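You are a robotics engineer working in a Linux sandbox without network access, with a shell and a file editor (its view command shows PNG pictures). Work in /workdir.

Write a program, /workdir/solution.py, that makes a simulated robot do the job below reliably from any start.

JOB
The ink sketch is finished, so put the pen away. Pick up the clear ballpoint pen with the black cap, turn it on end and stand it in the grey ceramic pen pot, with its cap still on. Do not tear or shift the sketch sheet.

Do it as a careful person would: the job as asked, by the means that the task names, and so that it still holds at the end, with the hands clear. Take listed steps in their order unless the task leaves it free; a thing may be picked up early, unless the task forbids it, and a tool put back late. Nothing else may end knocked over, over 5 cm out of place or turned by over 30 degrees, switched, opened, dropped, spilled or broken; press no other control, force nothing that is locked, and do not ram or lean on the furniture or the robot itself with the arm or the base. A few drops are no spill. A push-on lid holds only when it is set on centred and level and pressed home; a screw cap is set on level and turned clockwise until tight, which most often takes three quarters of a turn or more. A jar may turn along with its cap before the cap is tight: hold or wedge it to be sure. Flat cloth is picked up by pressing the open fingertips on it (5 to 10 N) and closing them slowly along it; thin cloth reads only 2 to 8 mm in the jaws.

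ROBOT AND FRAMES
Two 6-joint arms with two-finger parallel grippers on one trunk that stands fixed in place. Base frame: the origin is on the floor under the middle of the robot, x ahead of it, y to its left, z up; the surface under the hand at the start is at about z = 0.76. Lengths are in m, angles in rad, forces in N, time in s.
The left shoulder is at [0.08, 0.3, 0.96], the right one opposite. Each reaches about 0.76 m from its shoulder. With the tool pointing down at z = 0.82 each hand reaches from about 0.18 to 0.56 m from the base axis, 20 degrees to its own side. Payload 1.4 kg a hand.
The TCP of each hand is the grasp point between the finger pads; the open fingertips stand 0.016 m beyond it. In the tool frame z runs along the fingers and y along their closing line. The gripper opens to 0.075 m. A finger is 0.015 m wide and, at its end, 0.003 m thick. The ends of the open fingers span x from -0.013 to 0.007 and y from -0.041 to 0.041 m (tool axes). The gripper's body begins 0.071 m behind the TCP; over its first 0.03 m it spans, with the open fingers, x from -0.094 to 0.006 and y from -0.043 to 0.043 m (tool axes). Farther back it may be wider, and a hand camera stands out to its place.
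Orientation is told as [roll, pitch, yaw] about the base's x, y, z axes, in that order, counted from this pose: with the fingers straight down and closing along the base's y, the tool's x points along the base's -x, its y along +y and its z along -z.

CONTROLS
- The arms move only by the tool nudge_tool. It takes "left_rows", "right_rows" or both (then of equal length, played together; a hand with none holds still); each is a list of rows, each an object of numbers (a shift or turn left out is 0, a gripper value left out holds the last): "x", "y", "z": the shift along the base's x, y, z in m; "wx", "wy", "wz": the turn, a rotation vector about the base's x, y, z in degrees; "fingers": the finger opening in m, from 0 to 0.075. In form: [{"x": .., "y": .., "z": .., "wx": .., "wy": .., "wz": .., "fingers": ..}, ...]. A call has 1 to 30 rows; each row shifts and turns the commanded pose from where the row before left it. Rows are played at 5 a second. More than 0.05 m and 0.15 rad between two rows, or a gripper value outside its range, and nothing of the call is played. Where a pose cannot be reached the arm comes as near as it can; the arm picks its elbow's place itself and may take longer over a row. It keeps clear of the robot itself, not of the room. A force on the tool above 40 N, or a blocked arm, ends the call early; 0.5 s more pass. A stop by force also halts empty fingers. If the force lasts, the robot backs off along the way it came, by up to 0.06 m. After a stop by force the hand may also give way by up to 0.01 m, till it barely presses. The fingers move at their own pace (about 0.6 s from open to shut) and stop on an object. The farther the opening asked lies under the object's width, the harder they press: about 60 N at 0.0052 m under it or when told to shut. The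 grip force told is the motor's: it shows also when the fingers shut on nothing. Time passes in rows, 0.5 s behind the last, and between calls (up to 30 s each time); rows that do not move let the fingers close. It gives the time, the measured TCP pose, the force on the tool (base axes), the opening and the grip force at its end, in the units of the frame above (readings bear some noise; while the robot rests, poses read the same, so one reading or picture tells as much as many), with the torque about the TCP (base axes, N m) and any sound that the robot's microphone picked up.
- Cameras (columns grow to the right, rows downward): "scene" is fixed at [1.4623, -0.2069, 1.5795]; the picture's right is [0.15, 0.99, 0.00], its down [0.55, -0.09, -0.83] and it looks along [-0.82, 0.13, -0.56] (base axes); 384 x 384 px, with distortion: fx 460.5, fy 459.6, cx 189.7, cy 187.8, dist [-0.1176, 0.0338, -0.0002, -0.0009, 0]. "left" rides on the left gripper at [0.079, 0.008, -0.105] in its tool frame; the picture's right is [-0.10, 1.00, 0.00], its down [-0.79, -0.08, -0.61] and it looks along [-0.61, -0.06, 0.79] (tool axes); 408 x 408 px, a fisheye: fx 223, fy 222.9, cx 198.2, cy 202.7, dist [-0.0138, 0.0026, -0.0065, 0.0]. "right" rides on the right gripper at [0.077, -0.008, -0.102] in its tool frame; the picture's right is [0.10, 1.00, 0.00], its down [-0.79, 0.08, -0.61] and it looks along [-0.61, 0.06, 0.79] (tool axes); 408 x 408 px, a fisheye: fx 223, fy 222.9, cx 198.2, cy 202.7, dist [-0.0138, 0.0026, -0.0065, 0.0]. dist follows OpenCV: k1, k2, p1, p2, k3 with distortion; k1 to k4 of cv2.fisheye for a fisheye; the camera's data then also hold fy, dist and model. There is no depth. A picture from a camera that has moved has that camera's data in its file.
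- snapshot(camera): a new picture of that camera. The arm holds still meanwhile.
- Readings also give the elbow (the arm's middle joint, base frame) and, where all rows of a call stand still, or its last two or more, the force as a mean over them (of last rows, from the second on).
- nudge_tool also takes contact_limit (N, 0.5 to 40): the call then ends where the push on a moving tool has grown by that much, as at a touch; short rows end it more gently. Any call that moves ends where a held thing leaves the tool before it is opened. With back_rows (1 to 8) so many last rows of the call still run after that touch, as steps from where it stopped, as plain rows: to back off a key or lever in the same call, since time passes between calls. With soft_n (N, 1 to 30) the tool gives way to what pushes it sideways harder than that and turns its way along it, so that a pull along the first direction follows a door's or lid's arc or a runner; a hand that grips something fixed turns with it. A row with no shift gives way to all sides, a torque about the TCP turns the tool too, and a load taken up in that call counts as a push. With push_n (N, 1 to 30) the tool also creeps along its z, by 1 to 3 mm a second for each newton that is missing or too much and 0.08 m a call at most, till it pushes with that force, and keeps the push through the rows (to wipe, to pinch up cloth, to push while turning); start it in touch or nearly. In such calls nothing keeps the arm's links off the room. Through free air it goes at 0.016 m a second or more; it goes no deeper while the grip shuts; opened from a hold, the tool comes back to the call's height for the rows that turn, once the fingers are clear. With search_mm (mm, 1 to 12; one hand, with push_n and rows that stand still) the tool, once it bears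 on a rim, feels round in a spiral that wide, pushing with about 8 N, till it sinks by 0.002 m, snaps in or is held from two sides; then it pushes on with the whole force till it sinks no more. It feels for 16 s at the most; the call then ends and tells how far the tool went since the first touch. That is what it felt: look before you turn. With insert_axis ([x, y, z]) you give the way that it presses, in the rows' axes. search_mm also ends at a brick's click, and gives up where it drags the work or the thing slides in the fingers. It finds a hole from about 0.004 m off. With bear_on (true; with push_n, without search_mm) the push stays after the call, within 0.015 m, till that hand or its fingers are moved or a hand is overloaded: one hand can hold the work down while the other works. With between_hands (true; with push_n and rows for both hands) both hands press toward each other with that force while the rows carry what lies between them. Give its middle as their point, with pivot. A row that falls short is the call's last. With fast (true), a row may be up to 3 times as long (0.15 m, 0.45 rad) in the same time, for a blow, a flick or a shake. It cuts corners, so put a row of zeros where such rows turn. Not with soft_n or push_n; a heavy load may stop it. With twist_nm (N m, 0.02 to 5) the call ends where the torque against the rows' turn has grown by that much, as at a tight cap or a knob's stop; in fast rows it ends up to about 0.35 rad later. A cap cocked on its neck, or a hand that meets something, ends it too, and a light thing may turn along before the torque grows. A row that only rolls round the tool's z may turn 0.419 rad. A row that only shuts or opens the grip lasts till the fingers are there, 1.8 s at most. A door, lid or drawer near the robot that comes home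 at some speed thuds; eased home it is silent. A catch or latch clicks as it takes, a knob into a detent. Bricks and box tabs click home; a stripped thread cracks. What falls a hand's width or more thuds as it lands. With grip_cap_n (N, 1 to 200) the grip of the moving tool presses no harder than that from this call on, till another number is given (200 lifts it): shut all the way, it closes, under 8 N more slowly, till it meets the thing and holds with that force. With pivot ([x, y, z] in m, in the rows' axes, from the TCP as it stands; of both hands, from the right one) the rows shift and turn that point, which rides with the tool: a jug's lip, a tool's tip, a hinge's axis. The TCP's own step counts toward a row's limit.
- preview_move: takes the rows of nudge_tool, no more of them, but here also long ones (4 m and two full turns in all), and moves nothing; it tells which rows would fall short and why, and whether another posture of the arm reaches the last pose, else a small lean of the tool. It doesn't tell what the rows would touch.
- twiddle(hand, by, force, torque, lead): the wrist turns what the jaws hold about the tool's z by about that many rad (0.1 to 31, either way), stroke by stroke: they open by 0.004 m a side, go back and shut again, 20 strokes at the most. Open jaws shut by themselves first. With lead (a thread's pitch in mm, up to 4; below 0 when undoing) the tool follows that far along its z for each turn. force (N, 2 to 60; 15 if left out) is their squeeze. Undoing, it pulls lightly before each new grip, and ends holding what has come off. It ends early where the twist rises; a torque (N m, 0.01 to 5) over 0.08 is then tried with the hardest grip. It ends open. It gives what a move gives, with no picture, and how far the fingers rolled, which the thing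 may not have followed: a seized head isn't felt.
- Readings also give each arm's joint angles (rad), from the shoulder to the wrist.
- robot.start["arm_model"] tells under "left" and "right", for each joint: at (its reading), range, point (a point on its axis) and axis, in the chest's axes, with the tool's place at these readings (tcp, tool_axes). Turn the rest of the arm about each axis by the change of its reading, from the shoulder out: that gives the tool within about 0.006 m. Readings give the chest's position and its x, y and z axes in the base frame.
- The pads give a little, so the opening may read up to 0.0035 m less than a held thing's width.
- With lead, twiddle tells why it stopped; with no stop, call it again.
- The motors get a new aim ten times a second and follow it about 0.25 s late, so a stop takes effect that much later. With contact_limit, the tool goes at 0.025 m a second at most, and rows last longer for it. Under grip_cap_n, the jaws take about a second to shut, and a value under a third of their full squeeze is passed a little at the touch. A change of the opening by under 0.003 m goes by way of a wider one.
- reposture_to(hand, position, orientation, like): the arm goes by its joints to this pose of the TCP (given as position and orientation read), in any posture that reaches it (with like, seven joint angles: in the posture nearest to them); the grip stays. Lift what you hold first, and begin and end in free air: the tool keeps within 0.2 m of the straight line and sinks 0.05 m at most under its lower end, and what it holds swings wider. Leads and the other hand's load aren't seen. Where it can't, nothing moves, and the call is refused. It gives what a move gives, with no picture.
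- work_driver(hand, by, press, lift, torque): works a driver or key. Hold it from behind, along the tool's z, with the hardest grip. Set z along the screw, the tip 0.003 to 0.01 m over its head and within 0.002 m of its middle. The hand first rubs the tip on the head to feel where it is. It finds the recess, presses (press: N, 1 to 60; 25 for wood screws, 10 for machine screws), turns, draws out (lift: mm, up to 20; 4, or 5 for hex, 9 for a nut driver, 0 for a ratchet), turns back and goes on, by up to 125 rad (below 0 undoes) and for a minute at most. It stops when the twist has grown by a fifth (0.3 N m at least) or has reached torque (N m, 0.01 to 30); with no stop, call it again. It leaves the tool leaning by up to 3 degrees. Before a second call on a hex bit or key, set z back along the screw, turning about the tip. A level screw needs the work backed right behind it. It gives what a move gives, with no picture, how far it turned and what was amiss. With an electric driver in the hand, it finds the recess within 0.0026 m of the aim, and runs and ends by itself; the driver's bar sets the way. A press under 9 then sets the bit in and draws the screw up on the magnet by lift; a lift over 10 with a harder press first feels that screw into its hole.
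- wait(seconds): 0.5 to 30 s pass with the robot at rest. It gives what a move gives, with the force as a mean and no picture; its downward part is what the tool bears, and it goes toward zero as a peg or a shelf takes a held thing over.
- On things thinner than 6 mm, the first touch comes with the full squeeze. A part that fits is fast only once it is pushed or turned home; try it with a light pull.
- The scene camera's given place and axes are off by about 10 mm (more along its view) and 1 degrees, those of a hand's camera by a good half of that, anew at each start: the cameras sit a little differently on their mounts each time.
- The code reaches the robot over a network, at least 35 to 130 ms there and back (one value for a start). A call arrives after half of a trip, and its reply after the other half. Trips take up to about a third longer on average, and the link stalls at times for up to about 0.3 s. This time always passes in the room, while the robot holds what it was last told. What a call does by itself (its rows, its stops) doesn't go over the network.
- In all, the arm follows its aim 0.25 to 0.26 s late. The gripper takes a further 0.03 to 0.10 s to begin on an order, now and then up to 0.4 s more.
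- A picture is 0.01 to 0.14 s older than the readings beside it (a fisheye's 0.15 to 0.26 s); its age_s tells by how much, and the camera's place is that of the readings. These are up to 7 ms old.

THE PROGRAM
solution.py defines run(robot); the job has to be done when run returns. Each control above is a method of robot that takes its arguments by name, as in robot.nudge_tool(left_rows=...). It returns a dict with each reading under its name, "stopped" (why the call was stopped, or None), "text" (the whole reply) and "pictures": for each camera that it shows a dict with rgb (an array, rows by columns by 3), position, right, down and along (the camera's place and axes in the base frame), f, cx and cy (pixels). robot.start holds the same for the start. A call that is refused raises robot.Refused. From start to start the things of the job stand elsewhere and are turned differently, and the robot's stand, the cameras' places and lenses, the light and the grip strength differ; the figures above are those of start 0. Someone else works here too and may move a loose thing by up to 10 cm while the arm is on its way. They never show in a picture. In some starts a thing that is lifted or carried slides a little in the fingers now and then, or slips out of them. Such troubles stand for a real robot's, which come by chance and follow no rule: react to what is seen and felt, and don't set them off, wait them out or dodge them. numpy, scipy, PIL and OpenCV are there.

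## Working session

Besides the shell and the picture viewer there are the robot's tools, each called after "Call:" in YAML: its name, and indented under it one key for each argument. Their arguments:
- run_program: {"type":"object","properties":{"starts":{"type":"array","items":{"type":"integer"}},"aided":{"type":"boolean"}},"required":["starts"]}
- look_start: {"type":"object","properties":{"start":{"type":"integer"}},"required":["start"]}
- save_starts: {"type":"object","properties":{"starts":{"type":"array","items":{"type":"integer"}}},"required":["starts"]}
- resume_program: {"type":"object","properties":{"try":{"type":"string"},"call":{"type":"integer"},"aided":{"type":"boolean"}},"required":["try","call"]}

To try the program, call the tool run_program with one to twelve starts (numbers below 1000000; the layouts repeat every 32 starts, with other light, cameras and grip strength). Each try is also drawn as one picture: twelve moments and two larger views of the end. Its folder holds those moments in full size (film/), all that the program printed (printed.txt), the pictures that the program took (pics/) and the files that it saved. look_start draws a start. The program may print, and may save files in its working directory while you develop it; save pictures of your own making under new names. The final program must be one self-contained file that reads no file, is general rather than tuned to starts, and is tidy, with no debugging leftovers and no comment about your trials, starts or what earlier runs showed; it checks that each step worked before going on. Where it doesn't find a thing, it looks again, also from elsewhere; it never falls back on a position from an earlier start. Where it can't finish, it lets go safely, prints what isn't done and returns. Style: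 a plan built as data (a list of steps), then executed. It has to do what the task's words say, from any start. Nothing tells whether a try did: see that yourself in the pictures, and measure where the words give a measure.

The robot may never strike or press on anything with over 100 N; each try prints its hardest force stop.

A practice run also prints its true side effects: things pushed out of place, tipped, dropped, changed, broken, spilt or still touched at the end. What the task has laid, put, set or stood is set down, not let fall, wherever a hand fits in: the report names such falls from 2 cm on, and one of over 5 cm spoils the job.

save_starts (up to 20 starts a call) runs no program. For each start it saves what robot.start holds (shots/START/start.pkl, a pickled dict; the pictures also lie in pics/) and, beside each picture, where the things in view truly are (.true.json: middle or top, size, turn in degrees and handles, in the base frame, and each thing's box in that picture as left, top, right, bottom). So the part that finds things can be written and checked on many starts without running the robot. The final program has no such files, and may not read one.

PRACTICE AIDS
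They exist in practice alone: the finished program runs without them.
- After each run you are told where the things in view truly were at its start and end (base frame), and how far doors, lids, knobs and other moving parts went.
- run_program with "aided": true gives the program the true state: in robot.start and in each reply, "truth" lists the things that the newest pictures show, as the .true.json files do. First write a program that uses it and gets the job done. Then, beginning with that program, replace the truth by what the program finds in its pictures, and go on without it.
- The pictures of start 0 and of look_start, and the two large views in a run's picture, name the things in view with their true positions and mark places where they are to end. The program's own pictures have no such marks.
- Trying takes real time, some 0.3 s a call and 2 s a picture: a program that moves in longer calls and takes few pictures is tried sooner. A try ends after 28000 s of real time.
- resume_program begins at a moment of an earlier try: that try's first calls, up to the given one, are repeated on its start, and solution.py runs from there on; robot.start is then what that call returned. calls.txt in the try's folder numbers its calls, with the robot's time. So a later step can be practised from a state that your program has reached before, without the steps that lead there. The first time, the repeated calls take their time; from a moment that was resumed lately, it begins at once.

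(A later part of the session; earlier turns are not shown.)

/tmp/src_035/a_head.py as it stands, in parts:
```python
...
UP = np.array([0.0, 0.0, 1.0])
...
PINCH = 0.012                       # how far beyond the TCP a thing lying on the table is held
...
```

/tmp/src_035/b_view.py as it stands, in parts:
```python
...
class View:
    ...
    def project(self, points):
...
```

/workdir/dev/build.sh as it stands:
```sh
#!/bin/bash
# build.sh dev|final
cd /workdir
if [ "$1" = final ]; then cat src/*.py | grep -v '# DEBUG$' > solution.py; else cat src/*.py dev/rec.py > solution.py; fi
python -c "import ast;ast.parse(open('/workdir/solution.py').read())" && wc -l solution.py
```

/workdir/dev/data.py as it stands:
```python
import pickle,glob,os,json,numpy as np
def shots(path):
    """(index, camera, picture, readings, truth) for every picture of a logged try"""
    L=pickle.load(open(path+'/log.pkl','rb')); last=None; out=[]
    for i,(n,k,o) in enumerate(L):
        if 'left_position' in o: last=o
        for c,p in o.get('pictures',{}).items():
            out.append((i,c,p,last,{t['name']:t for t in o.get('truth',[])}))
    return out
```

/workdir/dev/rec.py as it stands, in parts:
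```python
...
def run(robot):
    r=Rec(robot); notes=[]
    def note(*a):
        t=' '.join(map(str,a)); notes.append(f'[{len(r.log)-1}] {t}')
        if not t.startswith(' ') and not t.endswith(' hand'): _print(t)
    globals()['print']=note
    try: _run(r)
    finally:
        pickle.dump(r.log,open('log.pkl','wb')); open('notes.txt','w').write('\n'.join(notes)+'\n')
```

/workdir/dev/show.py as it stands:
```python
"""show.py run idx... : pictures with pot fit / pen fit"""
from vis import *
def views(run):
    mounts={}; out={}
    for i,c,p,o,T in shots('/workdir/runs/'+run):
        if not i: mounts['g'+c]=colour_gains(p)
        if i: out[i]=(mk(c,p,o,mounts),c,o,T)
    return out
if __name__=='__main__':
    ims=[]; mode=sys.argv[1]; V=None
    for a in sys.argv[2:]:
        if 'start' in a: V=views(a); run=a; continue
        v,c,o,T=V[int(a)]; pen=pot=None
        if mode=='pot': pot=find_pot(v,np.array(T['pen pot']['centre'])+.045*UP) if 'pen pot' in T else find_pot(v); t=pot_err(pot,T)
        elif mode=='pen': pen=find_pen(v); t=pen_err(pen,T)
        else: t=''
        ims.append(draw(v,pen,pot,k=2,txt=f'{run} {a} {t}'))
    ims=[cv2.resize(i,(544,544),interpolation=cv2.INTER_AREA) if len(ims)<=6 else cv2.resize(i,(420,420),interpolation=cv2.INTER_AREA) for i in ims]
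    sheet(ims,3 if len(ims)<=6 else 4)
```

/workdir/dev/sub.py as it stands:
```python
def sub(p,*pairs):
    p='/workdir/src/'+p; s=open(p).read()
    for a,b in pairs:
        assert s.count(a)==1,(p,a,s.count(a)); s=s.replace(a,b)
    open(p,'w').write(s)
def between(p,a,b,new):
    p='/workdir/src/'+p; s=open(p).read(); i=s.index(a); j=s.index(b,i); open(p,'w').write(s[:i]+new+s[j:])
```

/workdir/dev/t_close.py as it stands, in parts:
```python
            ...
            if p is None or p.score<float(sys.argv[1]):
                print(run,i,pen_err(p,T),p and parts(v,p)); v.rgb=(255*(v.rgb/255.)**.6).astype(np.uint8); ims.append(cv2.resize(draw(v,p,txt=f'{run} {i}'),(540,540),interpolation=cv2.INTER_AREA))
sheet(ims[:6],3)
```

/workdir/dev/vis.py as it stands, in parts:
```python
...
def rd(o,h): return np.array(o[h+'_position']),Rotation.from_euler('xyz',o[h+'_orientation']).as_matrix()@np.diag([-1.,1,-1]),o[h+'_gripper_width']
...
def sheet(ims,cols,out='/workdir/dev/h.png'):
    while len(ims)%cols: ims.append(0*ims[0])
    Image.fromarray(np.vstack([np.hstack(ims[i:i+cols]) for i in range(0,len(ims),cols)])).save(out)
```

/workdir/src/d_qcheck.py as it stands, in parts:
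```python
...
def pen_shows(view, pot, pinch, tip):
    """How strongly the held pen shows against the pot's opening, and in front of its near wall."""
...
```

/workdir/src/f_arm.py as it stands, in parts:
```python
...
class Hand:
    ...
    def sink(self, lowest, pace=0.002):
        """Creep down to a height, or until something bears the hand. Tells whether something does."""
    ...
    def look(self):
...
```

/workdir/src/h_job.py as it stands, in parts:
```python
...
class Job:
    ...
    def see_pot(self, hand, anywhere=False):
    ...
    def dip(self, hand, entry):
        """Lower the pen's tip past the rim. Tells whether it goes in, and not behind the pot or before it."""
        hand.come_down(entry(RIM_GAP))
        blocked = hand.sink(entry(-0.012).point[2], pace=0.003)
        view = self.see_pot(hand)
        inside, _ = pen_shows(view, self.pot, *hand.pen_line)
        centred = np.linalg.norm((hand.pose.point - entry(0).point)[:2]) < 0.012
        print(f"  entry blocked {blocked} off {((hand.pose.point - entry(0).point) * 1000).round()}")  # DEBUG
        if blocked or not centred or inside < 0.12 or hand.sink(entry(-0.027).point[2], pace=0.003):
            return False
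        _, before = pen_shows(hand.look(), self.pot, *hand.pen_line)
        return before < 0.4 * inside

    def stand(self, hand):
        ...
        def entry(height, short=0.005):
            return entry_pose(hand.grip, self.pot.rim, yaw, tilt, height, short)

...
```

```bash
cd /workdir; grep -H "enters" runs/03[678]*/notes.txt | sed 's/notes.txt//;s/runs.//' | head -80; cat dev/vis.py; cat dev/rec.py
```

```text
036_start27/:[133]   enters: inside 0.60 (10) before -0.08 (16) off 0.0000
036_start29/:[135]   enters: inside 0.28 (8) before -0.07 (30) off -0.0005
036_start30/:[133]   enters: inside 0.46 (10) before -0.03 (19) off -0.0010
036_start31/:[128]   enters: inside 0.54 (8) before -0.02 (26) off -0.0010
036_start880005/:[161]   enters: inside -0.02 (8) before -0.02 (19) off -0.0005
036_start880005/:[181]   enters: inside 0.64 (3) before -0.02 (52) off -0.0010
037_start31/:[126]   enters: inside 0.80 (13) before 0.00 (0) off -0.0015
037_start31/:[133]   enters: inside 0.50 (10) before 0.00 (23) off -0.0020
037_start32063/:[127]   enters: inside 0.47 (14) before 0.00 (0) off -0.0005
037_start32063/:[133]   enters: inside 0.58 (10) before -0.06 (20) off -0.0005
037_start32091/:[131]   enters: inside 0.23 (14) before 0.00 (0) off -0.0015
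037_start32091/:[139]   enters: inside 0.63 (10) before -0.06 (20) off -0.0020
037_start32125/:[141]   enters: inside 0.20 (9) before -0.01 (5) off 0.0010
037_start32125/:[147]   enters: inside 0.57 (7) before -0.00 (26) off 0.0005
037_start32158/:[122]   enters: inside 0.20 (9) before -0.02 (14) off 0.0000
037_start32158/:[125]   enters: inside 0.21 (8) before -0.01 (23) off 0.0005
037_start32165/:[130]   enters: inside 0.72 (7) before -0.02 (11) off 0.0000
037_start32165/:[136]   enters: inside 0.66 (5) before -0.02 (32) off -0.0005
037_start32212/:[128]   enters: inside 0.65 (5) before -0.03 (13) off -0.0015
037_start32212/:[133]   enters: inside 0.43 (3) before -0.03 (32) off -0.0025
037_start880005/:[129]   enters: inside 0.71 (8) before -0.03 (10) off 0.0000
037_start880005/:[134]   enters: inside 0.65 (6) before -0.02 (29) off 0.0000
038_start14/:[120]   enters: inside 0.48 (13) before 0.00 (0) off -0.0015
038_start14/:[126]   enters: inside 0.42 (9) before -0.02 (19) off -0.0015
038_start32212/:[132]   enters: inside 0.64 (5) before -0.03 (14) off -0.0020
038_start32212/:[137]   enters: inside 0.50 (3) before -0.03 (32) off -0.0020
038_start7/:[126]   enters: inside 0.01 (10) before 0.00 (0) off -0.0010
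038_start7/:[141]   enters: inside 0.19 (9) before 0.00 (0) off 0.0000
038_start7/:[148]   enters: inside 0.25 (5) before -0.05 (28) off -0.0005
import sys,os,pickle,json,time,glob
sys.path.insert(0,'/workdir/dev')
import numpy as np, cv2
from PIL import Image
from data import shots
src=''.join(open(f).read() for f in sorted(glob.glob('/workdir/src/*.py')))
exec(compile(src,'src','exec'))
np.set_printoptions(precision=4,suppress=True,linewidth=200)
def rd(o,h): return np.array(o[h+'_position']),Rotation.from_euler('xyz',o[h+'_orientation']).as_matrix()@np.diag([-1.,1,-1]),o[h+'_gripper_width']
def mk(c,pic,o,mounts=None):
    g=colour_gains(pic) if mounts is None or c=='scene' else mounts.setdefault('g'+c,colour_gains(pic))
    v=View(pic,g if not os.environ.get('NOG') else np.ones(3))
    if c!='scene':
        m=Mount() if mounts is None else mounts.setdefault(c,Mount())
        t,A,w=rd(o,c); m.learn(v,t,A,w); v.shift=m.shift
        v.place=v.place+A@m.shift; v.hide_gripper(t,A,w)
    v.rgb=pic['rgb']; return v
def starts():
    for s in sorted(map(int,os.listdir('/workdir/shots'))):
        d=pickle.load(open(f'/workdir/shots/{s}/start.pkl','rb')); T={}
        for c in ('scene','left','right'):
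            for t in json.load(open(f'/workdir/shots/{s}/pics/000_{c}.true.json'))['things']: T[t['name']]=t
        for c,p in d['pictures'].items(): yield s,c,p,d,T
def pen_err(p,T):
    if p is None: return None
    if 'pen cap' not in T or 'ballpoint pen' not in T: return '?',round(p.score,2)
    a,b=np.array(T['ballpoint pen']['centre']),np.array(T['pen cap']['centre']); h=azimuth(a-b); e=p.mouth-(b+0.019*level(h))
    return 'al %.0f lat %.0f ang %.1f s %.2f'%(e@level(h)*1e3,e@level(h+np.pi/2)*1e3,np.degrees(wrap(p.heading-h)),p.score)
def pot_err(p,T):
    if p is None: return None
    if 'pen pot' not in T: return '?',p.rim,round(p.score,2)
    return '%s ax %s s %.2f'%(((p.rim-T['pen pot']['centre']-0.045*UP)*1e3).round(),np.degrees(p.axis[:2]).round(),p.score)
def draw(v,pen=None,pot=None,k=2,txt=''):
    im=cv2.resize(np.ascontiguousarray(v.rgb),None,fx=k,fy=k,interpolation=cv2.INTER_CUBIC)
    def dots(P,c):
        for q in v.project(P): cv2.circle(im,tuple(int(x) for x in (q+.5)*k),1,c,-1)
    if pen: dots(pen.mouth+np.array([-CAP,0,.03,.06,.09,BARREL])[:,None]*level(pen.heading),(255,0,0))
    if pot: dots(pot_outline(v,pot.rim,pot.axis),(255,0,0)); dots(pot_ring(v,pot.rim,pot.axis,POT_RADIUS-POT_WALL),(0,255,0))
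    cv2.putText(im,txt,(3,12),0,.45,(255,255,0))
    return cv2.resize(im,(408*k,408*k))
def sheet(ims,cols,out='/workdir/dev/h.png'):
    while len(ims)%cols: ims.append(0*ims[0])
    Image.fromarray(np.vstack([np.hstack(ims[i:i+cols]) for i in range(0,len(ims),cols)])).save(out)


# ---- dev only
import pickle
class Rec:
    def __init__(s,r): s.r=r; s.log=[('start',{},r.start)]; s.start=r.start; s.Refused=r.Refused
    def __getattr__(s,n):
        f=getattr(s.r,n)
        def g(**k):
            o=f(**k); s.log.append((n,k,o)); return o
        return g
_run=run
_print=print
def run(robot):
    r=Rec(robot); notes=[]
    def note(*a):
        t=' '.join(map(str,a)); notes.append(f'[{len(r.log)-1}] {t}')
        if not t.startswith(' ') and not t.endswith(' hand'): _print(t)
    globals()['print']=note
    try: _run(r)
    finally:
        pickle.dump(r.log,open('log.pkl','wb')); open('notes.txt','w').write('\n'.join(notes)+'\n')
```

```bash
cd /workdir/dev; cat > t_in.py <<'E'
from show import *
items=[('038_start7',126),('038_start7',141),('037_start32091',131),('037_start32125',141),('037_start32158',122),('036_start880005',161)]
ims=[]
for run,i in items:
    V=views(run); i=max(k for k in V if k<=i); v,c,o,T=V[i]
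    t,A,w=rd(o,c)
    px=v.project(t+PINCH*A[:,2]-0.06*UP)
    x,y=px.round().astype(int)
    crop=np.ascontiguousarray(v.rgb[max(y-55,0):y+55,max(x-55,0):x+55])
    crop=(255*(crop/255.)**0.7).astype(np.uint8)
    im=cv2.resize(crop,(520,520),interpolation=cv2.INTER_CUBIC); cv2.putText(im,f'{run} {i}',(3,14),0,.5,(255,255,0)); ims.append(im)
sheet(ims,3)
E
python t_in.py
```

```text
(no output)
```

View /workdir/dev/h.png

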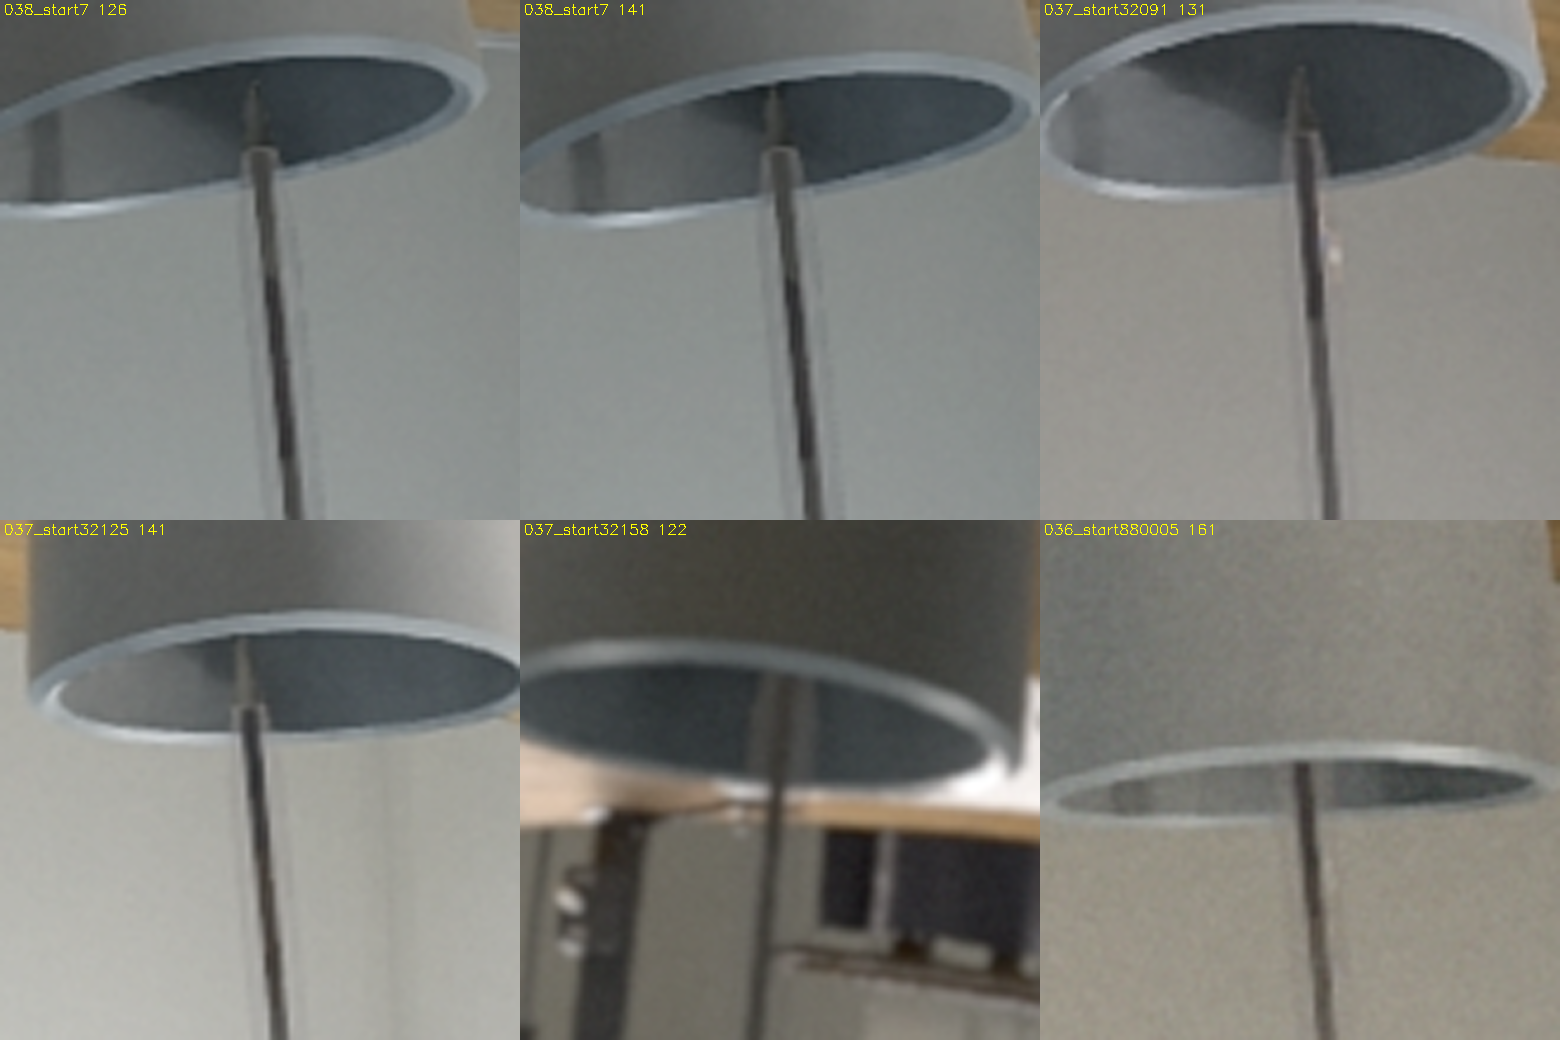

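```bash
cd /workdir/dev; python - <<'E'
from sub import sub
sub('/workdir/src/h_job.py',
('''        view = self.see_pot(hand)
        inside, _ = pen_shows(view, self.pot, *hand.pen_line)
''','''        view = self.see_pot(hand)
        shallow, _ = pen_shows(view, self.pot, *hand.pen_line)
'''),
('''        if blocked or not centred or inside < 0.12 or hand.sink(entry(-0.027).point[2], pace=0.003):
            return False
        _, before = pen_shows(hand.look(), self.pot, *hand.pen_line)
        return before < 0.4 * inside
''','''        if blocked or not centred or hand.sink(entry(-0.027).point[2], pace=0.003):
            return False
        deep, before = pen_shows(hand.look(), self.pot, *hand.pen_line)
        return max(shallow, deep) > max(0.12, 2.5 * before)
'''))
E
grep -n "def dip" -A14 ../src/h_job.py; ./build.sh dev; python -c "
for l in (20,20,5,7,27,30): print(l,[n for n in range(333000,333400) if n%32==l][:3])"
```

```text
201:    def dip(self, hand, entry):
202-        """Lower the pen's tip past the rim. Tells whether it goes in, and not behind the pot or before it."""
203-        hand.come_down(entry(RIM_GAP))
204-        blocked = hand.sink(entry(-0.012).point[2], pace=0.003)
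205-        view = self.see_pot(hand)
206-        inside, _ = pen_shows(view, self.pot, *hand.pen_line)
207-        centred = np.linalg.norm((hand.pose.point - entry(0).point)[:2]) < 0.012
208-        print(f"  entry blocked {blocked} off {((hand.pose.point - entry(0).point) * 1000).round()}")  # DEBUG
209-        if blocked or not centred or inside < 0.12 or hand.sink(entry(-0.027).point[2], pace=0.003):
210-            return False
211-        _, before = pen_shows(hand.look(), self.pot, *hand.pen_line)
212-        return before < 0.4 * inside
213-
214-    def stand(self, hand):
215-        """Turn the held pen on end, lower it into the pot until it stands, and let go."""
1279 solution.py
20 [333012, 333044, 333076]
20 [333012, 333044, 333076]
5 [333029, 333061, 333093]
7 [333031, 333063, 333095]
27 [333019, 333051, 333083]
30 [333022, 333054, 333086]Traceback (most recent call last):
  File "<stdin>", line 2, in <module>
  File "/workdir/dev/sub.py", line 2, in sub
    p='/workdir/src/'+p; s=open(p).read()
                           ~~~~^^^
FileNotFoundError: [Errno 2] No such file or directory: '/workdir/src//workdir/src/h_job.py'
```

```bash
cd /workdir/dev; python - <<'E'
from sub import sub
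sub('h_job.py',
('''        view = self.see_pot(hand)
        inside, _ = pen_shows(view, self.pot, *hand.pen_line)
''','''        view = self.see_pot(hand)
        shallow, _ = pen_shows(view, self.pot, *hand.pen_line)
'''),
('''        if blocked or not centred or inside < 0.12 or hand.sink(entry(-0.027).point[2], pace=0.003):
            return False
        _, before = pen_shows(hand.look(), self.pot, *hand.pen_line)
        return before < 0.4 * inside
''','''        if blocked or not centred or hand.sink(entry(-0.027).point[2], pace=0.003):
            return False
        deep, before = pen_shows(hand.look(), self.pot, *hand.pen_line)
        return max(shallow, deep) > max(0.12, 2.5 * before)
'''))
E
grep -n "def dip" -A12 ../src/h_job.py; ./build.sh dev
```

```text
201:    def dip(self, hand, entry):
202-        """Lower the pen's tip past the rim. Tells whether it goes in, and not behind the pot or before it."""
203-        hand.come_down(entry(RIM_GAP))
204-        blocked = hand.sink(entry(-0.012).point[2], pace=0.003)
205-        view = self.see_pot(hand)
206-        shallow, _ = pen_shows(view, self.pot, *hand.pen_line)
207-        centred = np.linalg.norm((hand.pose.point - entry(0).point)[:2]) < 0.012
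208-        print(f"  entry blocked {blocked} off {((hand.pose.point - entry(0).point) * 1000).round()}")  # DEBUG
209-        if blocked or not centred or hand.sink(entry(-0.027).point[2], pace=0.003):
210-            return False
211-        deep, before = pen_shows(hand.look(), self.pot, *hand.pen_line)
212-        return max(shallow, deep) > max(0.12, 2.5 * before)
213-
1279 solution.py
```

Call:
run_program:
  starts: [333012,333044,333029,333031,333019,333022,333076,333061]

```text
start 333012: the program ran to its end; ended at 278 s after 194 calls; force stops 0; side effects: none; picture: runs/039_start333012/film.png
truly, at the start (base frame, m): ballpoint pen middle [0.263, 0.391, 0.765], turned -6.0 degrees; pen pot middle [0.544, 0.025, 0.805], turned -20.0 degrees; model stand middle [-0.085, 0.748, 0.43], turned 45.0 degrees; sketch sheet middle [0.389, 0.354, 0.76], its own corners [[0.432, 0.149, 0.76], [0.601, 0.318, 0.76], [0.354, 0.566, 0.76], [0.177, 0.389, 0.76]], 100% lying open; block magnet middle [0.301, 0.275, 0.763], turned 121.0 degrees; block magnet middle [0.425, 0.16, 0.763], turned 69.0 degrees; push pin middle [0.595, 0.319, 0.773], turned 45.0 degrees; wing nut middle [0.32, 0.08, 0.816], turned 45.0 degrees; washer middle [0.32, 0.08, 0.804], turned 45.0 degrees; washer middle [0.32, 0.08, 0.802], turned 45.0 degrees; hex lock nut middle [0.32, 0.08, 0.797], turned 45.0 degrees; pen cap middle [0.196, 0.418, 0.766], turned -5.0 degrees; push pin middle [0.352, 0.56, 0.773], turned 45.0 degrees; push pin middle [0.574, 0.547, 0.769], turned -65.0 degrees; pin dish middle [0.573, 0.559, 0.767], turned 45.0 degrees; eraser middle [0.675, 0.463, 0.766], turned 115.0 degrees
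truly, at the end (base frame, m): ballpoint pen middle [0.533, 0.026, 0.826], turned -115.0 degrees; pen pot middle [0.544, 0.025, 0.805], turned -20.0 degrees; model stand middle [-0.085, 0.748, 0.43], turned 45.0 degrees; block magnet middle [0.301, 0.275, 0.763], turned 121.0 degrees; sketch sheet middle [0.389, 0.354, 0.76], its own corners [[0.432, 0.149, 0.76], [0.601, 0.318, 0.76], [0.354, 0.566, 0.76], [0.177, 0.389, 0.76]], 100% lying open; wing nut middle [0.32, 0.08, 0.816], turned 45.0 degrees; hex lock nut middle [0.32, 0.08, 0.797], turned 45.0 degrees; pen cap middle [0.498, 0.039, 0.887], turned -115.0 degrees; desk lamp switch middle [0.444, 0.656, 0.831], turned to -22.0 degrees (shut -22.0, open 22.0); pin dish middle [0.573, 0.559, 0.767], turned 45.0 degrees; desk lamp arm middle [0.451, 0.729, 1.133], turned to 0.0 degrees (shut 0.0, open 120.0)
truly, parts that move: desk lamp switch turns from -22 (shut) to 22 (open) degrees: -22 at the start, -22 to -22 on the way, -22 at the end; curtain ring slides from 0 (shut) to -226 (open) mm: 0 at the start, 0 to 0 on the way, -0 at the end; curtain ring slides from 0 (shut) to -94 (open) mm: -0 at the start, -0 to -0 on the way, -0 at the end; desk lamp arm turns from 0 (shut) to 120 (open) degrees: 0 at the start, 0 to 0 on the way, 0 at the end; curtain ring slides from 0 (shut) to -491 (open) mm: 0 at the start, 0 to 0 on the way, 0 at the end; curtain ring slides from 0 (shut) to -305 (open) mm: 0 at the start, 0 to 0 on the way, 0 at the end; curtain ring slides from 0 (shut) to -150 (open) mm: 0 at the start, 0 to 0 on the way, 0 at the end; curtain ring slides from 0 (shut) to -379 (open) mm: 0 at the start, 0 to 0 on the way, 0 at the end
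setback: the pen is not where it was seen
the pen stands in the pot

start 333044: the program ran to its end; ended at 216 s after 172 calls; force stops 0; side effects: none; picture: runs/039_start333044/film.png
truly, at the start (base frame, m): ballpoint pen middle [0.263, 0.391, 0.765], turned -6.0 degrees; pen pot middle [0.544, 0.025, 0.805], turned -20.0 degrees; model stand middle [-0.085, 0.748, 0.43], turned 45.0 degrees; sketch sheet middle [0.389, 0.354, 0.76], its own corners [[0.432, 0.149, 0.76], [0.601, 0.318, 0.76], [0.354, 0.566, 0.76], [0.177, 0.389, 0.76]], 100% lying open; block magnet middle [0.301, 0.275, 0.763], turned 121.0 degrees; block magnet middle [0.425, 0.16, 0.763], turned 69.0 degrees; push pin middle [0.595, 0.319, 0.773], turned 45.0 degrees; wing nut middle [0.32, 0.08, 0.816], turned 45.0 degrees; washer middle [0.32, 0.08, 0.804], turned 45.0 degrees; washer middle [0.32, 0.08, 0.802], turned 45.0 degrees; hex lock nut middle [0.32, 0.08, 0.797], turned 45.0 degrees; push pin middle [0.352, 0.56, 0.773], turned 45.0 degrees; push pin middle [0.574, 0.547, 0.769], turned -65.0 degrees; pin dish middle [0.573, 0.559, 0.767], turned 45.0 degrees; eraser middle [0.675, 0.463, 0.766], turned 115.0 degrees; push pin middle [0.571, 0.57, 0.769], turned 150.0 degrees
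truly, at the end (base frame, m): ballpoint pen middle [0.545, 0.014, 0.826], turned 125.0 degrees; pen pot middle [0.542, 0.024, 0.805], turned -19.0 degrees; model stand middle [-0.085, 0.748, 0.43], turned 45.0 degrees; block magnet middle [0.301, 0.275, 0.763], turned 121.0 degrees; sketch sheet middle [0.389, 0.354, 0.76], its own corners [[0.432, 0.149, 0.76], [0.601, 0.318, 0.76], [0.354, 0.566, 0.76], [0.177, 0.389, 0.76]], 100% lying open; wing nut middle [0.32, 0.08, 0.816], turned 45.0 degrees; hex lock nut middle [0.32, 0.08, 0.797], turned 45.0 degrees; desk lamp switch middle [0.444, 0.656, 0.831], turned to -22.0 degrees (shut -22.0, open 22.0); pen cap middle [0.557, -0.023, 0.886], turned 125.0 degrees; curtain ring middle [0.035, 0.58, 0.839], slid to -0.0 (shut 0.0, open -0.226); curtain ring middle [0.094, 0.639, 0.839], slid to 0.0 (shut 0.0, open -0.305); pin dish middle [0.573, 0.559, 0.767], turned 45.0 degrees; curtain ring middle [-0.021, 0.523, 0.839], slid to 0.0 (shut 0.0, open -0.15); curtain ring middle [-0.064, 0.481, 0.839], slid to -0.0 (shut 0.0, open -0.094)
truly, parts that move: desk lamp switch turns from -22 (shut) to 22 (open) degrees: -22 at the start, -22 to -22 on the way, -22 at the end; curtain ring slides from 0 (shut) to -226 (open) mm: 0 at the start, 0 to 0 on the way, -0 at the end; curtain ring slides from 0 (shut) to -305 (open) mm: 0 at the start, 0 to 0 on the way, 0 at the end; curtain ring slides from 0 (shut) to -150 (open) mm: 0 at the start, 0 to 0 on the way, 0 at the end; curtain ring slides from 0 (shut) to -94 (open) mm: -0 at the start, -0 to -0 on the way, -0 at the end; desk lamp arm turns from 0 (shut) to 120 (open) degrees: 0 at the start, 0 to 0 on the way, 0 at the end
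the pen stands in the pot

start 333029: the program ran to its end; ended at 222 s after 176 calls; force stops 0; side effects: none; picture: runs/039_start333029/film.png
truly, at the start (base frame, m): ballpoint pen middle [0.263, 0.391, 0.765], turned -6.0 degrees; pen pot middle [0.548, 0.016, 0.805], turned 26.0 degrees; sketch sheet middle [0.389, 0.354, 0.76], its own corners [[0.432, 0.149, 0.76], [0.601, 0.318, 0.76], [0.354, 0.566, 0.76], [0.177, 0.389, 0.76]], 100% lying open; block magnet middle [0.301, 0.275, 0.763], turned 121.0 degrees; block magnet middle [0.425, 0.16, 0.763], turned 69.0 degrees; push pin middle [0.595, 0.319, 0.773], turned 45.0 degrees; wing nut middle [0.32, 0.08, 0.816], turned 45.0 degrees; washer middle [0.32, 0.08, 0.804], turned 45.0 degrees; washer middle [0.32, 0.08, 0.802], turned 45.0 degrees; hex lock nut middle [0.32, 0.08, 0.797], turned 45.0 degrees; pen cap middle [0.196, 0.418, 0.766], turned -5.0 degrees; push pin middle [0.352, 0.56, 0.773], turned 45.0 degrees; push pin middle [0.574, 0.547, 0.769], turned -65.0 degrees; pin dish middle [0.573, 0.559, 0.767], turned 45.0 degrees; eraser middle [0.675, 0.463, 0.766], turned 115.0 degrees; push pin middle [0.571, 0.57, 0.769], turned 150.0 degrees
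truly, at the end (base frame, m): ballpoint pen middle [0.542, 0.026, 0.826], turned 136.0 degrees; pen pot middle [0.548, 0.017, 0.805], turned 26.0 degrees; block magnet middle [0.301, 0.275, 0.763], turned 121.0 degrees; sketch sheet middle [0.389, 0.354, 0.76], its own corners [[0.432, 0.149, 0.76], [0.601, 0.318, 0.76], [0.354, 0.566, 0.76], [0.177, 0.389, 0.76]], 100% lying open; wing nut middle [0.32, 0.08, 0.816], turned 45.0 degrees; washer middle [0.32, 0.08, 0.804], turned 45.0 degrees; washer middle [0.32, 0.08, 0.802], turned 45.0 degrees; hex lock nut middle [0.32, 0.08, 0.797], turned 45.0 degrees; push pin middle [0.352, 0.56, 0.773], turned 45.0 degrees; pen cap middle [0.512, 0.049, 0.887], turned 136.0 degrees; pin dish middle [0.573, 0.559, 0.767], turned 45.0 degrees
truly, parts that move: desk lamp switch turns from -22 (shut) to 22 (open) degrees: -22 at the start, -22 to -22 on the way, -22 at the end; curtain ring slides from 0 (shut) to -226 (open) mm: 0 at the start, 0 to 0 on the way, -0 at the end; curtain ring slides from 0 (shut) to -305 (open) mm: 0 at the start, 0 to 0 on the way, 0 at the end; desk lamp arm turns from 0 (shut) to 120 (open) degrees: 0 at the start, 0 to 0 on the way, 0 at the end
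setback: the pen does not lie as planned
the pen stands in the pot

start 333031: the program ran to its end; ended at 210 s after 165 calls; force stops 0; side effects: none; picture: runs/039_start333031/film.png
truly, at the start (base frame, m): ballpoint pen middle [0.512, 0.141, 0.765], turned -51.0 degrees; pen pot middle [0.475, -0.31, 0.805], turned 47.0 degrees; model stand middle [0.519, 0.639, 0.43], turned 0.0 degrees; curtain ring middle [0.405, 0.435, 0.839], slid to 0.0 (shut 0.0, open -0.15); curtain ring middle [0.345, 0.435, 0.839], slid to -0.0 (shut 0.0, open -0.094); curtain ring middle [0.485, 0.435, 0.839], slid to 0.0 (shut 0.0, open -0.226); curtain ring middle [0.303, 0.435, 0.839], slid to -0.0 (shut 0.0, open -0.056); pen cap middle [0.484, 0.207, 0.766], turned -50.0 degrees; block magnet middle [0.46, 0.19, 0.763], turned 3.0 degrees; curtain ring middle [0.26, 0.435, 0.839], slid to -0.0 (shut 0.0, open -0.017); wing nut middle [0.333, -0.12, 0.816], turned 0.0 degrees; washer middle [0.333, -0.12, 0.804], turned 0.0 degrees; washer middle [0.333, -0.12, 0.802], turned 0.0 degrees; hex lock nut middle [0.333, -0.12, 0.797], turned 0.0 degrees; block magnet middle [0.464, -0.137, 0.763], turned 24.0 degrees; curtain ring middle [0.568, 0.435, 0.839], slid to 0.0 (shut 0.0, open -0.305)
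truly, at the end (base frame, m): ballpoint pen middle [0.464, -0.309, 0.826], turned 168.0 degrees; pen pot middle [0.475, -0.309, 0.805], turned 47.0 degrees; model stand middle [0.519, 0.639, 0.43], turned 0.0 degrees; pen cap middle [0.426, -0.303, 0.887], turned 168.0 degrees; curtain ring middle [0.405, 0.435, 0.839], slid to 0.0 (shut 0.0, open -0.15); curtain ring middle [0.485, 0.435, 0.839], slid to 0.0 (shut 0.0, open -0.226); wing nut middle [0.333, -0.12, 0.816], turned 0.0 degrees; curtain ring middle [0.568, 0.435, 0.839], slid to 0.0 (shut 0.0, open -0.305); block magnet middle [0.464, -0.137, 0.763], turned 24.0 degrees; block magnet middle [0.458, 0.031, 0.763], turned 76.0 degrees
truly, parts that move: curtain ring slides from 0 (shut) to -150 (open) mm: 0 at the start, 0 to 0 on the way, 0 at the end; curtain ring slides from 0 (shut) to -94 (open) mm: -0 at the start, -0 to -0 on the way, -0 at the end; curtain ring slides from 0 (shut) to -226 (open) mm: 0 at the start, 0 to 0 on the way, 0 at the end; curtain ring slides from 0 (shut) to -56 (open) mm: -0 at the start, -0 to -0 on the way, -0 at the end; curtain ring slides from 0 (shut) to -17 (open) mm: -0 at the start, -0 to -0 on the way, -0 at the end; curtain ring slides from 0 (shut) to -305 (open) mm: 0 at the start, 0 to 0 on the way, 0 at the end; model turntable turns from 0 (shut) to 90 (open) degrees: 0 at the start, 0 to 0 on the way, 0 at the end; curtain ring slides from 0 (shut) to -379 (open) mm: 0 at the start, 0 to 0 on the way, 0 at the end
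the pen stands in the pot

start 333019: the program ran to its end; ended at 200 s after 159 calls; force stops 0; side effects: none; picture: runs/039_start333019/film.png
truly, at the start (base frame, m): ballpoint pen middle [0.512, 0.141, 0.765], turned -51.0 degrees; pen pot middle [0.397, -0.249, 0.805], turned -91.0 degrees; model stand middle [0.519, 0.639, 0.43], turned 0.0 degrees; curtain ring middle [0.405, 0.435, 0.839], slid to 0.0 (shut 0.0, open -0.15); curtain ring middle [0.345, 0.435, 0.839], slid to -0.0 (shut 0.0, open -0.094); curtain ring middle [0.485, 0.435, 0.839], slid to 0.0 (shut 0.0, open -0.226); pen cap middle [0.484, 0.207, 0.766], turned -50.0 degrees; curtain ring middle [0.303, 0.435, 0.839], slid to -0.0 (shut 0.0, open -0.056); block magnet middle [0.46, 0.19, 0.763], turned 3.0 degrees; curtain ring middle [0.26, 0.435, 0.839], slid to -0.0 (shut 0.0, open -0.017); wing nut middle [0.333, -0.12, 0.816], turned 0.0 degrees; washer middle [0.333, -0.12, 0.804], turned 0.0 degrees; washer middle [0.333, -0.12, 0.802], turned 0.0 degrees; hex lock nut middle [0.333, -0.12, 0.797], turned 0.0 degrees; block magnet middle [0.464, -0.137, 0.763], turned 24.0 degrees; curtain ring middle [0.568, 0.435, 0.839], slid to 0.0 (shut 0.0, open -0.305)
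truly, at the end (base frame, m): ballpoint pen middle [0.39, -0.258, 0.826], turned 57.0 degrees; pen pot middle [0.397, -0.249, 0.805], turned -91.0 degrees; model stand middle [0.519, 0.639, 0.43], turned 0.0 degrees; pen cap middle [0.36, -0.28, 0.887], turned 57.0 degrees; curtain ring middle [0.303, 0.435, 0.839], slid to -0.0 (shut 0.0, open -0.056); curtain ring middle [0.345, 0.435, 0.839], slid to -0.0 (shut 0.0, open -0.094); curtain ring middle [0.26, 0.435, 0.839], slid to -0.0 (shut 0.0, open -0.017); curtain ring middle [0.405, 0.435, 0.839], slid to 0.0 (shut 0.0, open -0.15); curtain ring middle [0.485, 0.435, 0.839], slid to 0.0 (shut 0.0, open -0.226); wing nut middle [0.333, -0.12, 0.816], turned 0.0 degrees; hex lock nut middle [0.333, -0.12, 0.797], turned 0.0 degrees; curtain ring middle [0.568, 0.435, 0.839], slid to 0.0 (shut 0.0, open -0.305); pebble middle [0.495, 0.665, 0.917], turned 40.0 degrees; model turntable middle [0.45, 0.699, 0.901], turned to 0.0 degrees (shut 0.0, open 90.0); block magnet middle [0.458, 0.031, 0.763], turned 76.0 degrees
truly, parts that move: curtain ring slides from 0 (shut) to -150 (open) mm: 0 at the start, 0 to 0 on the way, 0 at the end; curtain ring slides from 0 (shut) to -94 (open) mm: -0 at the start, -0 to -0 on the way, -0 at the end; curtain ring slides from 0 (shut) to -226 (open) mm: 0 at the start, 0 to 0 on the way, 0 at the end; curtain ring slides from 0 (shut) to -56 (open) mm: -0 at the start, -0 to -0 on the way, -0 at the end; curtain ring slides from 0 (shut) to -17 (open) mm: -0 at the start, -0 to -0 on the way, -0 at the end; curtain ring slides from 0 (shut) to -305 (open) mm: 0 at the start, 0 to 0 on the way, 0 at the end; curtain ring slides from 0 (shut) to -379 (open) mm: 0 at the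 start, 0 to 0 on the way, 0 at the end; curtain ring slides from 0 (shut) to -439 (open) mm: 0 at the start, 0 to 0 on the way, 0 at the end
the pen stands in the pot

start 333022: the program ran to its end; ended at 230 s after 174 calls; force stops 0; side effects: none; picture: runs/039_start333022/film.png
truly, at the start (base frame, m): ballpoint pen middle [0.462, 0.141, 0.765], turned -51.0 degrees; pen pot middle [0.36, -0.232, 0.805], turned -163.0 degrees; model stand middle [0.469, 0.639, 0.43], turned 0.0 degrees; curtain ring middle [0.435, 0.435, 0.839], slid to 0.0 (shut 0.0, open -0.226); curtain ring middle [0.355, 0.435, 0.839], slid to 0.0 (shut 0.0, open -0.15); pen cap middle [0.434, 0.207, 0.766], turned -50.0 degrees; block magnet middle [0.41, 0.19, 0.763], turned 3.0 degrees; curtain ring middle [0.295, 0.435, 0.839], slid to -0.0 (shut 0.0, open -0.094); curtain ring middle [0.518, 0.435, 0.839], slid to 0.0 (shut 0.0, open -0.305); curtain ring middle [0.253, 0.435, 0.839], slid to -0.0 (shut 0.0, open -0.056); block magnet middle [0.414, -0.137, 0.763], turned 24.0 degrees; wing nut middle [0.283, -0.12, 0.816], turned 0.0 degrees; washer middle [0.283, -0.12, 0.804], turned 0.0 degrees; washer middle [0.283, -0.12, 0.802], turned 0.0 degrees; hex lock nut middle [0.283, -0.12, 0.797], turned 0.0 degrees; curtain ring middle [0.21, 0.435, 0.839], slid to -0.0 (shut 0.0, open -0.017)
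truly, at the end (base frame, m): ballpoint pen middle [0.36, -0.243, 0.826], turned 77.0 degrees; pen pot middle [0.36, -0.232, 0.805], turned -163.0 degrees; model stand middle [0.469, 0.639, 0.43], turned 0.0 degrees; pen cap middle [0.359, -0.281, 0.887], turned 77.0 degrees; curtain ring middle [0.295, 0.435, 0.839], slid to -0.0 (shut 0.0, open -0.094); curtain ring middle [0.355, 0.435, 0.839], slid to 0.0 (shut 0.0, open -0.15); curtain ring middle [0.253, 0.435, 0.839], slid to -0.0 (shut 0.0, open -0.056); curtain ring middle [0.21, 0.435, 0.839], slid to -0.0 (shut 0.0, open -0.017); curtain ring middle [0.435, 0.435, 0.839], slid to 0.0 (shut 0.0, open -0.226); curtain ring middle [0.518, 0.435, 0.839], slid to 0.0 (shut 0.0, open -0.305); wing nut middle [0.283, -0.12, 0.816], turned 0.0 degrees; washer middle [0.283, -0.12, 0.804], turned 0.0 degrees; washer middle [0.283, -0.12, 0.802], turned 0.0 degrees; hex lock nut middle [0.283, -0.12, 0.797], turned 0.0 degrees; block magnet middle [0.414, -0.137, 0.763], turned 24.0 degrees; curtain ring middle [0.596, 0.435, 0.839], slid to 0.0 (shut 0.0, open -0.379)
truly, parts that move: curtain ring slides from 0 (shut) to -226 (open) mm: 0 at the start, 0 to 0 on the way, 0 at the end; curtain ring slides from 0 (shut) to -150 (open) mm: 0 at the start, 0 to 0 on the way, 0 at the end; curtain ring slides from 0 (shut) to -94 (open) mm: -0 at the start, -0 to -0 on the way, -0 at the end; curtain ring slides from 0 (shut) to -305 (open) mm: 0 at the start, 0 to 0 on the way, 0 at the end; curtain ring slides from 0 (shut) to -56 (open) mm: -0 at the start, -0 to -0 on the way, -0 at the end; curtain ring slides from 0 (shut) to -17 (open) mm: -0 at the start, -0 to -0 on the way, -0 at the end; curtain ring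 slides from 0 (shut) to -379 (open) mm: 0 at the start, 0 to 0 on the way, 0 at the end; model turntable turns from 0 (shut) to 90 (open) degrees: 0 at the start, 0 to 0 on the way, 0 at the end
the pen stands in the pot

start 333076: the program ran to its end; ended at 211 s after 165 calls; force stops 0; side effects: none; picture: runs/039_start333076/film.png
truly, at the start (base frame, m): ballpoint pen middle [0.263, 0.391, 0.765], turned -6.0 degrees; pen pot middle [0.544, 0.025, 0.805], turned -20.0 degrees; model stand middle [-0.085, 0.748, 0.43], turned 45.0 degrees; sketch sheet middle [0.389, 0.354, 0.76], its own corners [[0.432, 0.149, 0.76], [0.601, 0.318, 0.76], [0.354, 0.566, 0.76], [0.177, 0.389, 0.76]], 100% lying open; block magnet middle [0.301, 0.275, 0.763], turned 121.0 degrees; block magnet middle [0.425, 0.16, 0.763], turned 69.0 degrees; push pin middle [0.595, 0.319, 0.773], turned 45.0 degrees; wing nut middle [0.32, 0.08, 0.816], turned 45.0 degrees; washer middle [0.32, 0.08, 0.804], turned 45.0 degrees; washer middle [0.32, 0.08, 0.802], turned 45.0 degrees; hex lock nut middle [0.32, 0.08, 0.797], turned 45.0 degrees; pen cap middle [0.196, 0.418, 0.766], turned -5.0 degrees; push pin middle [0.352, 0.56, 0.773], turned 45.0 degrees; push pin middle [0.574, 0.547, 0.769], turned -65.0 degrees; pin dish middle [0.573, 0.559, 0.767], turned 45.0 degrees; eraser middle [0.675, 0.463, 0.766], turned 115.0 degrees
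truly, at the end (base frame, m): ballpoint pen middle [0.52, 0.022, 0.836], turned 166.0 degrees; pen pot middle [0.543, 0.025, 0.805], turned -19.0 degrees; model stand middle [-0.085, 0.748, 0.43], turned 45.0 degrees; block magnet middle [0.301, 0.275, 0.763], turned 121.0 degrees; sketch sheet middle [0.389, 0.354, 0.76], its own corners [[0.432, 0.149, 0.76], [0.601, 0.318, 0.76], [0.354, 0.566, 0.76], [0.177, 0.389, 0.76]], 100% lying open; wing nut middle [0.32, 0.08, 0.816], turned 45.0 degrees; push pin middle [0.352, 0.56, 0.773], turned 45.0 degrees; hex lock nut middle [0.32, 0.08, 0.797], turned 45.0 degrees; pen cap middle [0.505, 0.024, 0.906], turned 166.0 degrees; desk lamp switch middle [0.444, 0.656, 0.831], turned to -22.0 degrees (shut -22.0, open 22.0); curtain ring middle [0.035, 0.58, 0.839], slid to -0.0 (shut 0.0, open -0.226); curtain ring middle [0.094, 0.639, 0.839], slid to 0.0 (shut 0.0, open -0.305); pin dish middle [0.573, 0.559, 0.767], turned 45.0 degrees; curtain ring middle [-0.021, 0.523, 0.839], slid to 0.0 (shut 0.0, open -0.15); curtain ring middle [0.149, 0.694, 0.839], slid to 0.0 (shut 0.0, open -0.379); curtain ring middle [-0.064, 0.481, 0.839], slid to -0.0 (shut 0.0, open -0.094)
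truly, parts that move: desk lamp switch turns from -22 (shut) to 22 (open) degrees: -22 at the start, -22 to -22 on the way, -22 at the end; curtain ring slides from 0 (shut) to -226 (open) mm: 0 at the start, 0 to 0 on the way, -0 at the end; curtain ring slides from 0 (shut) to -305 (open) mm: 0 at the start, 0 to 0 on the way, 0 at the end; curtain ring slides from 0 (shut) to -150 (open) mm: 0 at the start, 0 to 0 on the way, 0 at the end; curtain ring slides from 0 (shut) to -94 (open) mm: -0 at the start, -0 to -0 on the way, -0 at the end; curtain ring slides from 0 (shut) to -379 (open) mm: 0 at the start, 0 to 0 on the way, 0 at the end; curtain ring slides from 0 (shut) to -56 (open) mm: -0 at the start, -0 to -0 on the way, -0 at the end; desk lamp arm turns from 0 (shut) to 120 (open) degrees: 0 at the start, 0 to 0 on the way, 0 at the end
setback: the left hand did not finish its move (stopped in row 2 (left hand): the arm was blocked; the commanded pose is now the measured one)
the pen stands in the pot

start 333061: the program ran to its end; ended at 211 s after 167 calls; force stops 0; side effects: none; picture: runs/039_start333061/film.png
truly, at the start (base frame, m): ballpoint pen middle [0.263, 0.391, 0.765], turned -6.0 degrees; pen pot middle [0.548, 0.016, 0.805], turned 26.0 degrees; sketch sheet middle [0.389, 0.354, 0.76], its own corners [[0.432, 0.149, 0.76], [0.601, 0.318, 0.76], [0.354, 0.566, 0.76], [0.177, 0.389, 0.76]], 100% lying open; block magnet middle [0.301, 0.275, 0.763], turned 121.0 degrees; block magnet middle [0.425, 0.16, 0.763], turned 69.0 degrees; push pin middle [0.595, 0.319, 0.773], turned 45.0 degrees; wing nut middle [0.32, 0.08, 0.816], turned 45.0 degrees; washer middle [0.32, 0.08, 0.804], turned 45.0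 degrees; washer middle [0.32, 0.08, 0.802], turned 45.0 degrees; hex lock nut middle [0.32, 0.08, 0.797], turned 45.0 degrees; pen cap middle [0.196, 0.418, 0.766], turned -5.0 degrees; push pin middle [0.352, 0.56, 0.773], turned 45.0 degrees; push pin middle [0.574, 0.547, 0.769], turned -65.0 degrees; pin dish middle [0.573, 0.559, 0.767], turned 45.0 degrees; eraser middle [0.675, 0.463, 0.766], turned 115.0 degrees; push pin middle [0.571, 0.57, 0.769], turned 150.0 degrees
truly, at the end (base frame, m): ballpoint pen middle [0.54, 0.024, 0.826], turned 42.0 degrees; pen pot middle [0.548, 0.016, 0.805], turned 26.0 degrees; block magnet middle [0.301, 0.275, 0.763], turned 121.0 degrees; sketch sheet middle [0.389, 0.354, 0.76], its own corners [[0.432, 0.149, 0.76], [0.601, 0.318, 0.76], [0.354, 0.566, 0.76], [0.177, 0.389, 0.76]], 100% lying open; wing nut middle [0.32, 0.08, 0.816], turned 45.0 degrees; washer middle [0.32, 0.08, 0.804], turned 45.0 degrees; hex lock nut middle [0.32, 0.08, 0.797], turned 45.0 degrees; push pin middle [0.352, 0.56, 0.773], turned 45.0 degrees; pen cap middle [0.512, 0.05, 0.887], turned 42.0 degrees; pin dish middle [0.573, 0.559, 0.767], turned 45.0 degrees
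truly, parts that move: desk lamp switch turns from -22 (shut) to 22 (open) degrees: -22 at the start, -22 to -22 on the way, -22 at the end; curtain ring slides from 0 (shut) to -226 (open) mm: 0 at the start, 0 to 0 on the way, -0 at the end; curtain ring slides from 0 (shut) to -305 (open) mm: 0 at the start, 0 to 0 on the way, 0 at the end; desk lamp arm turns from 0 (shut) to 120 (open) degrees: 0 at the start, 0 to 0 on the way, 0 at the end
the pen stands in the pot
```

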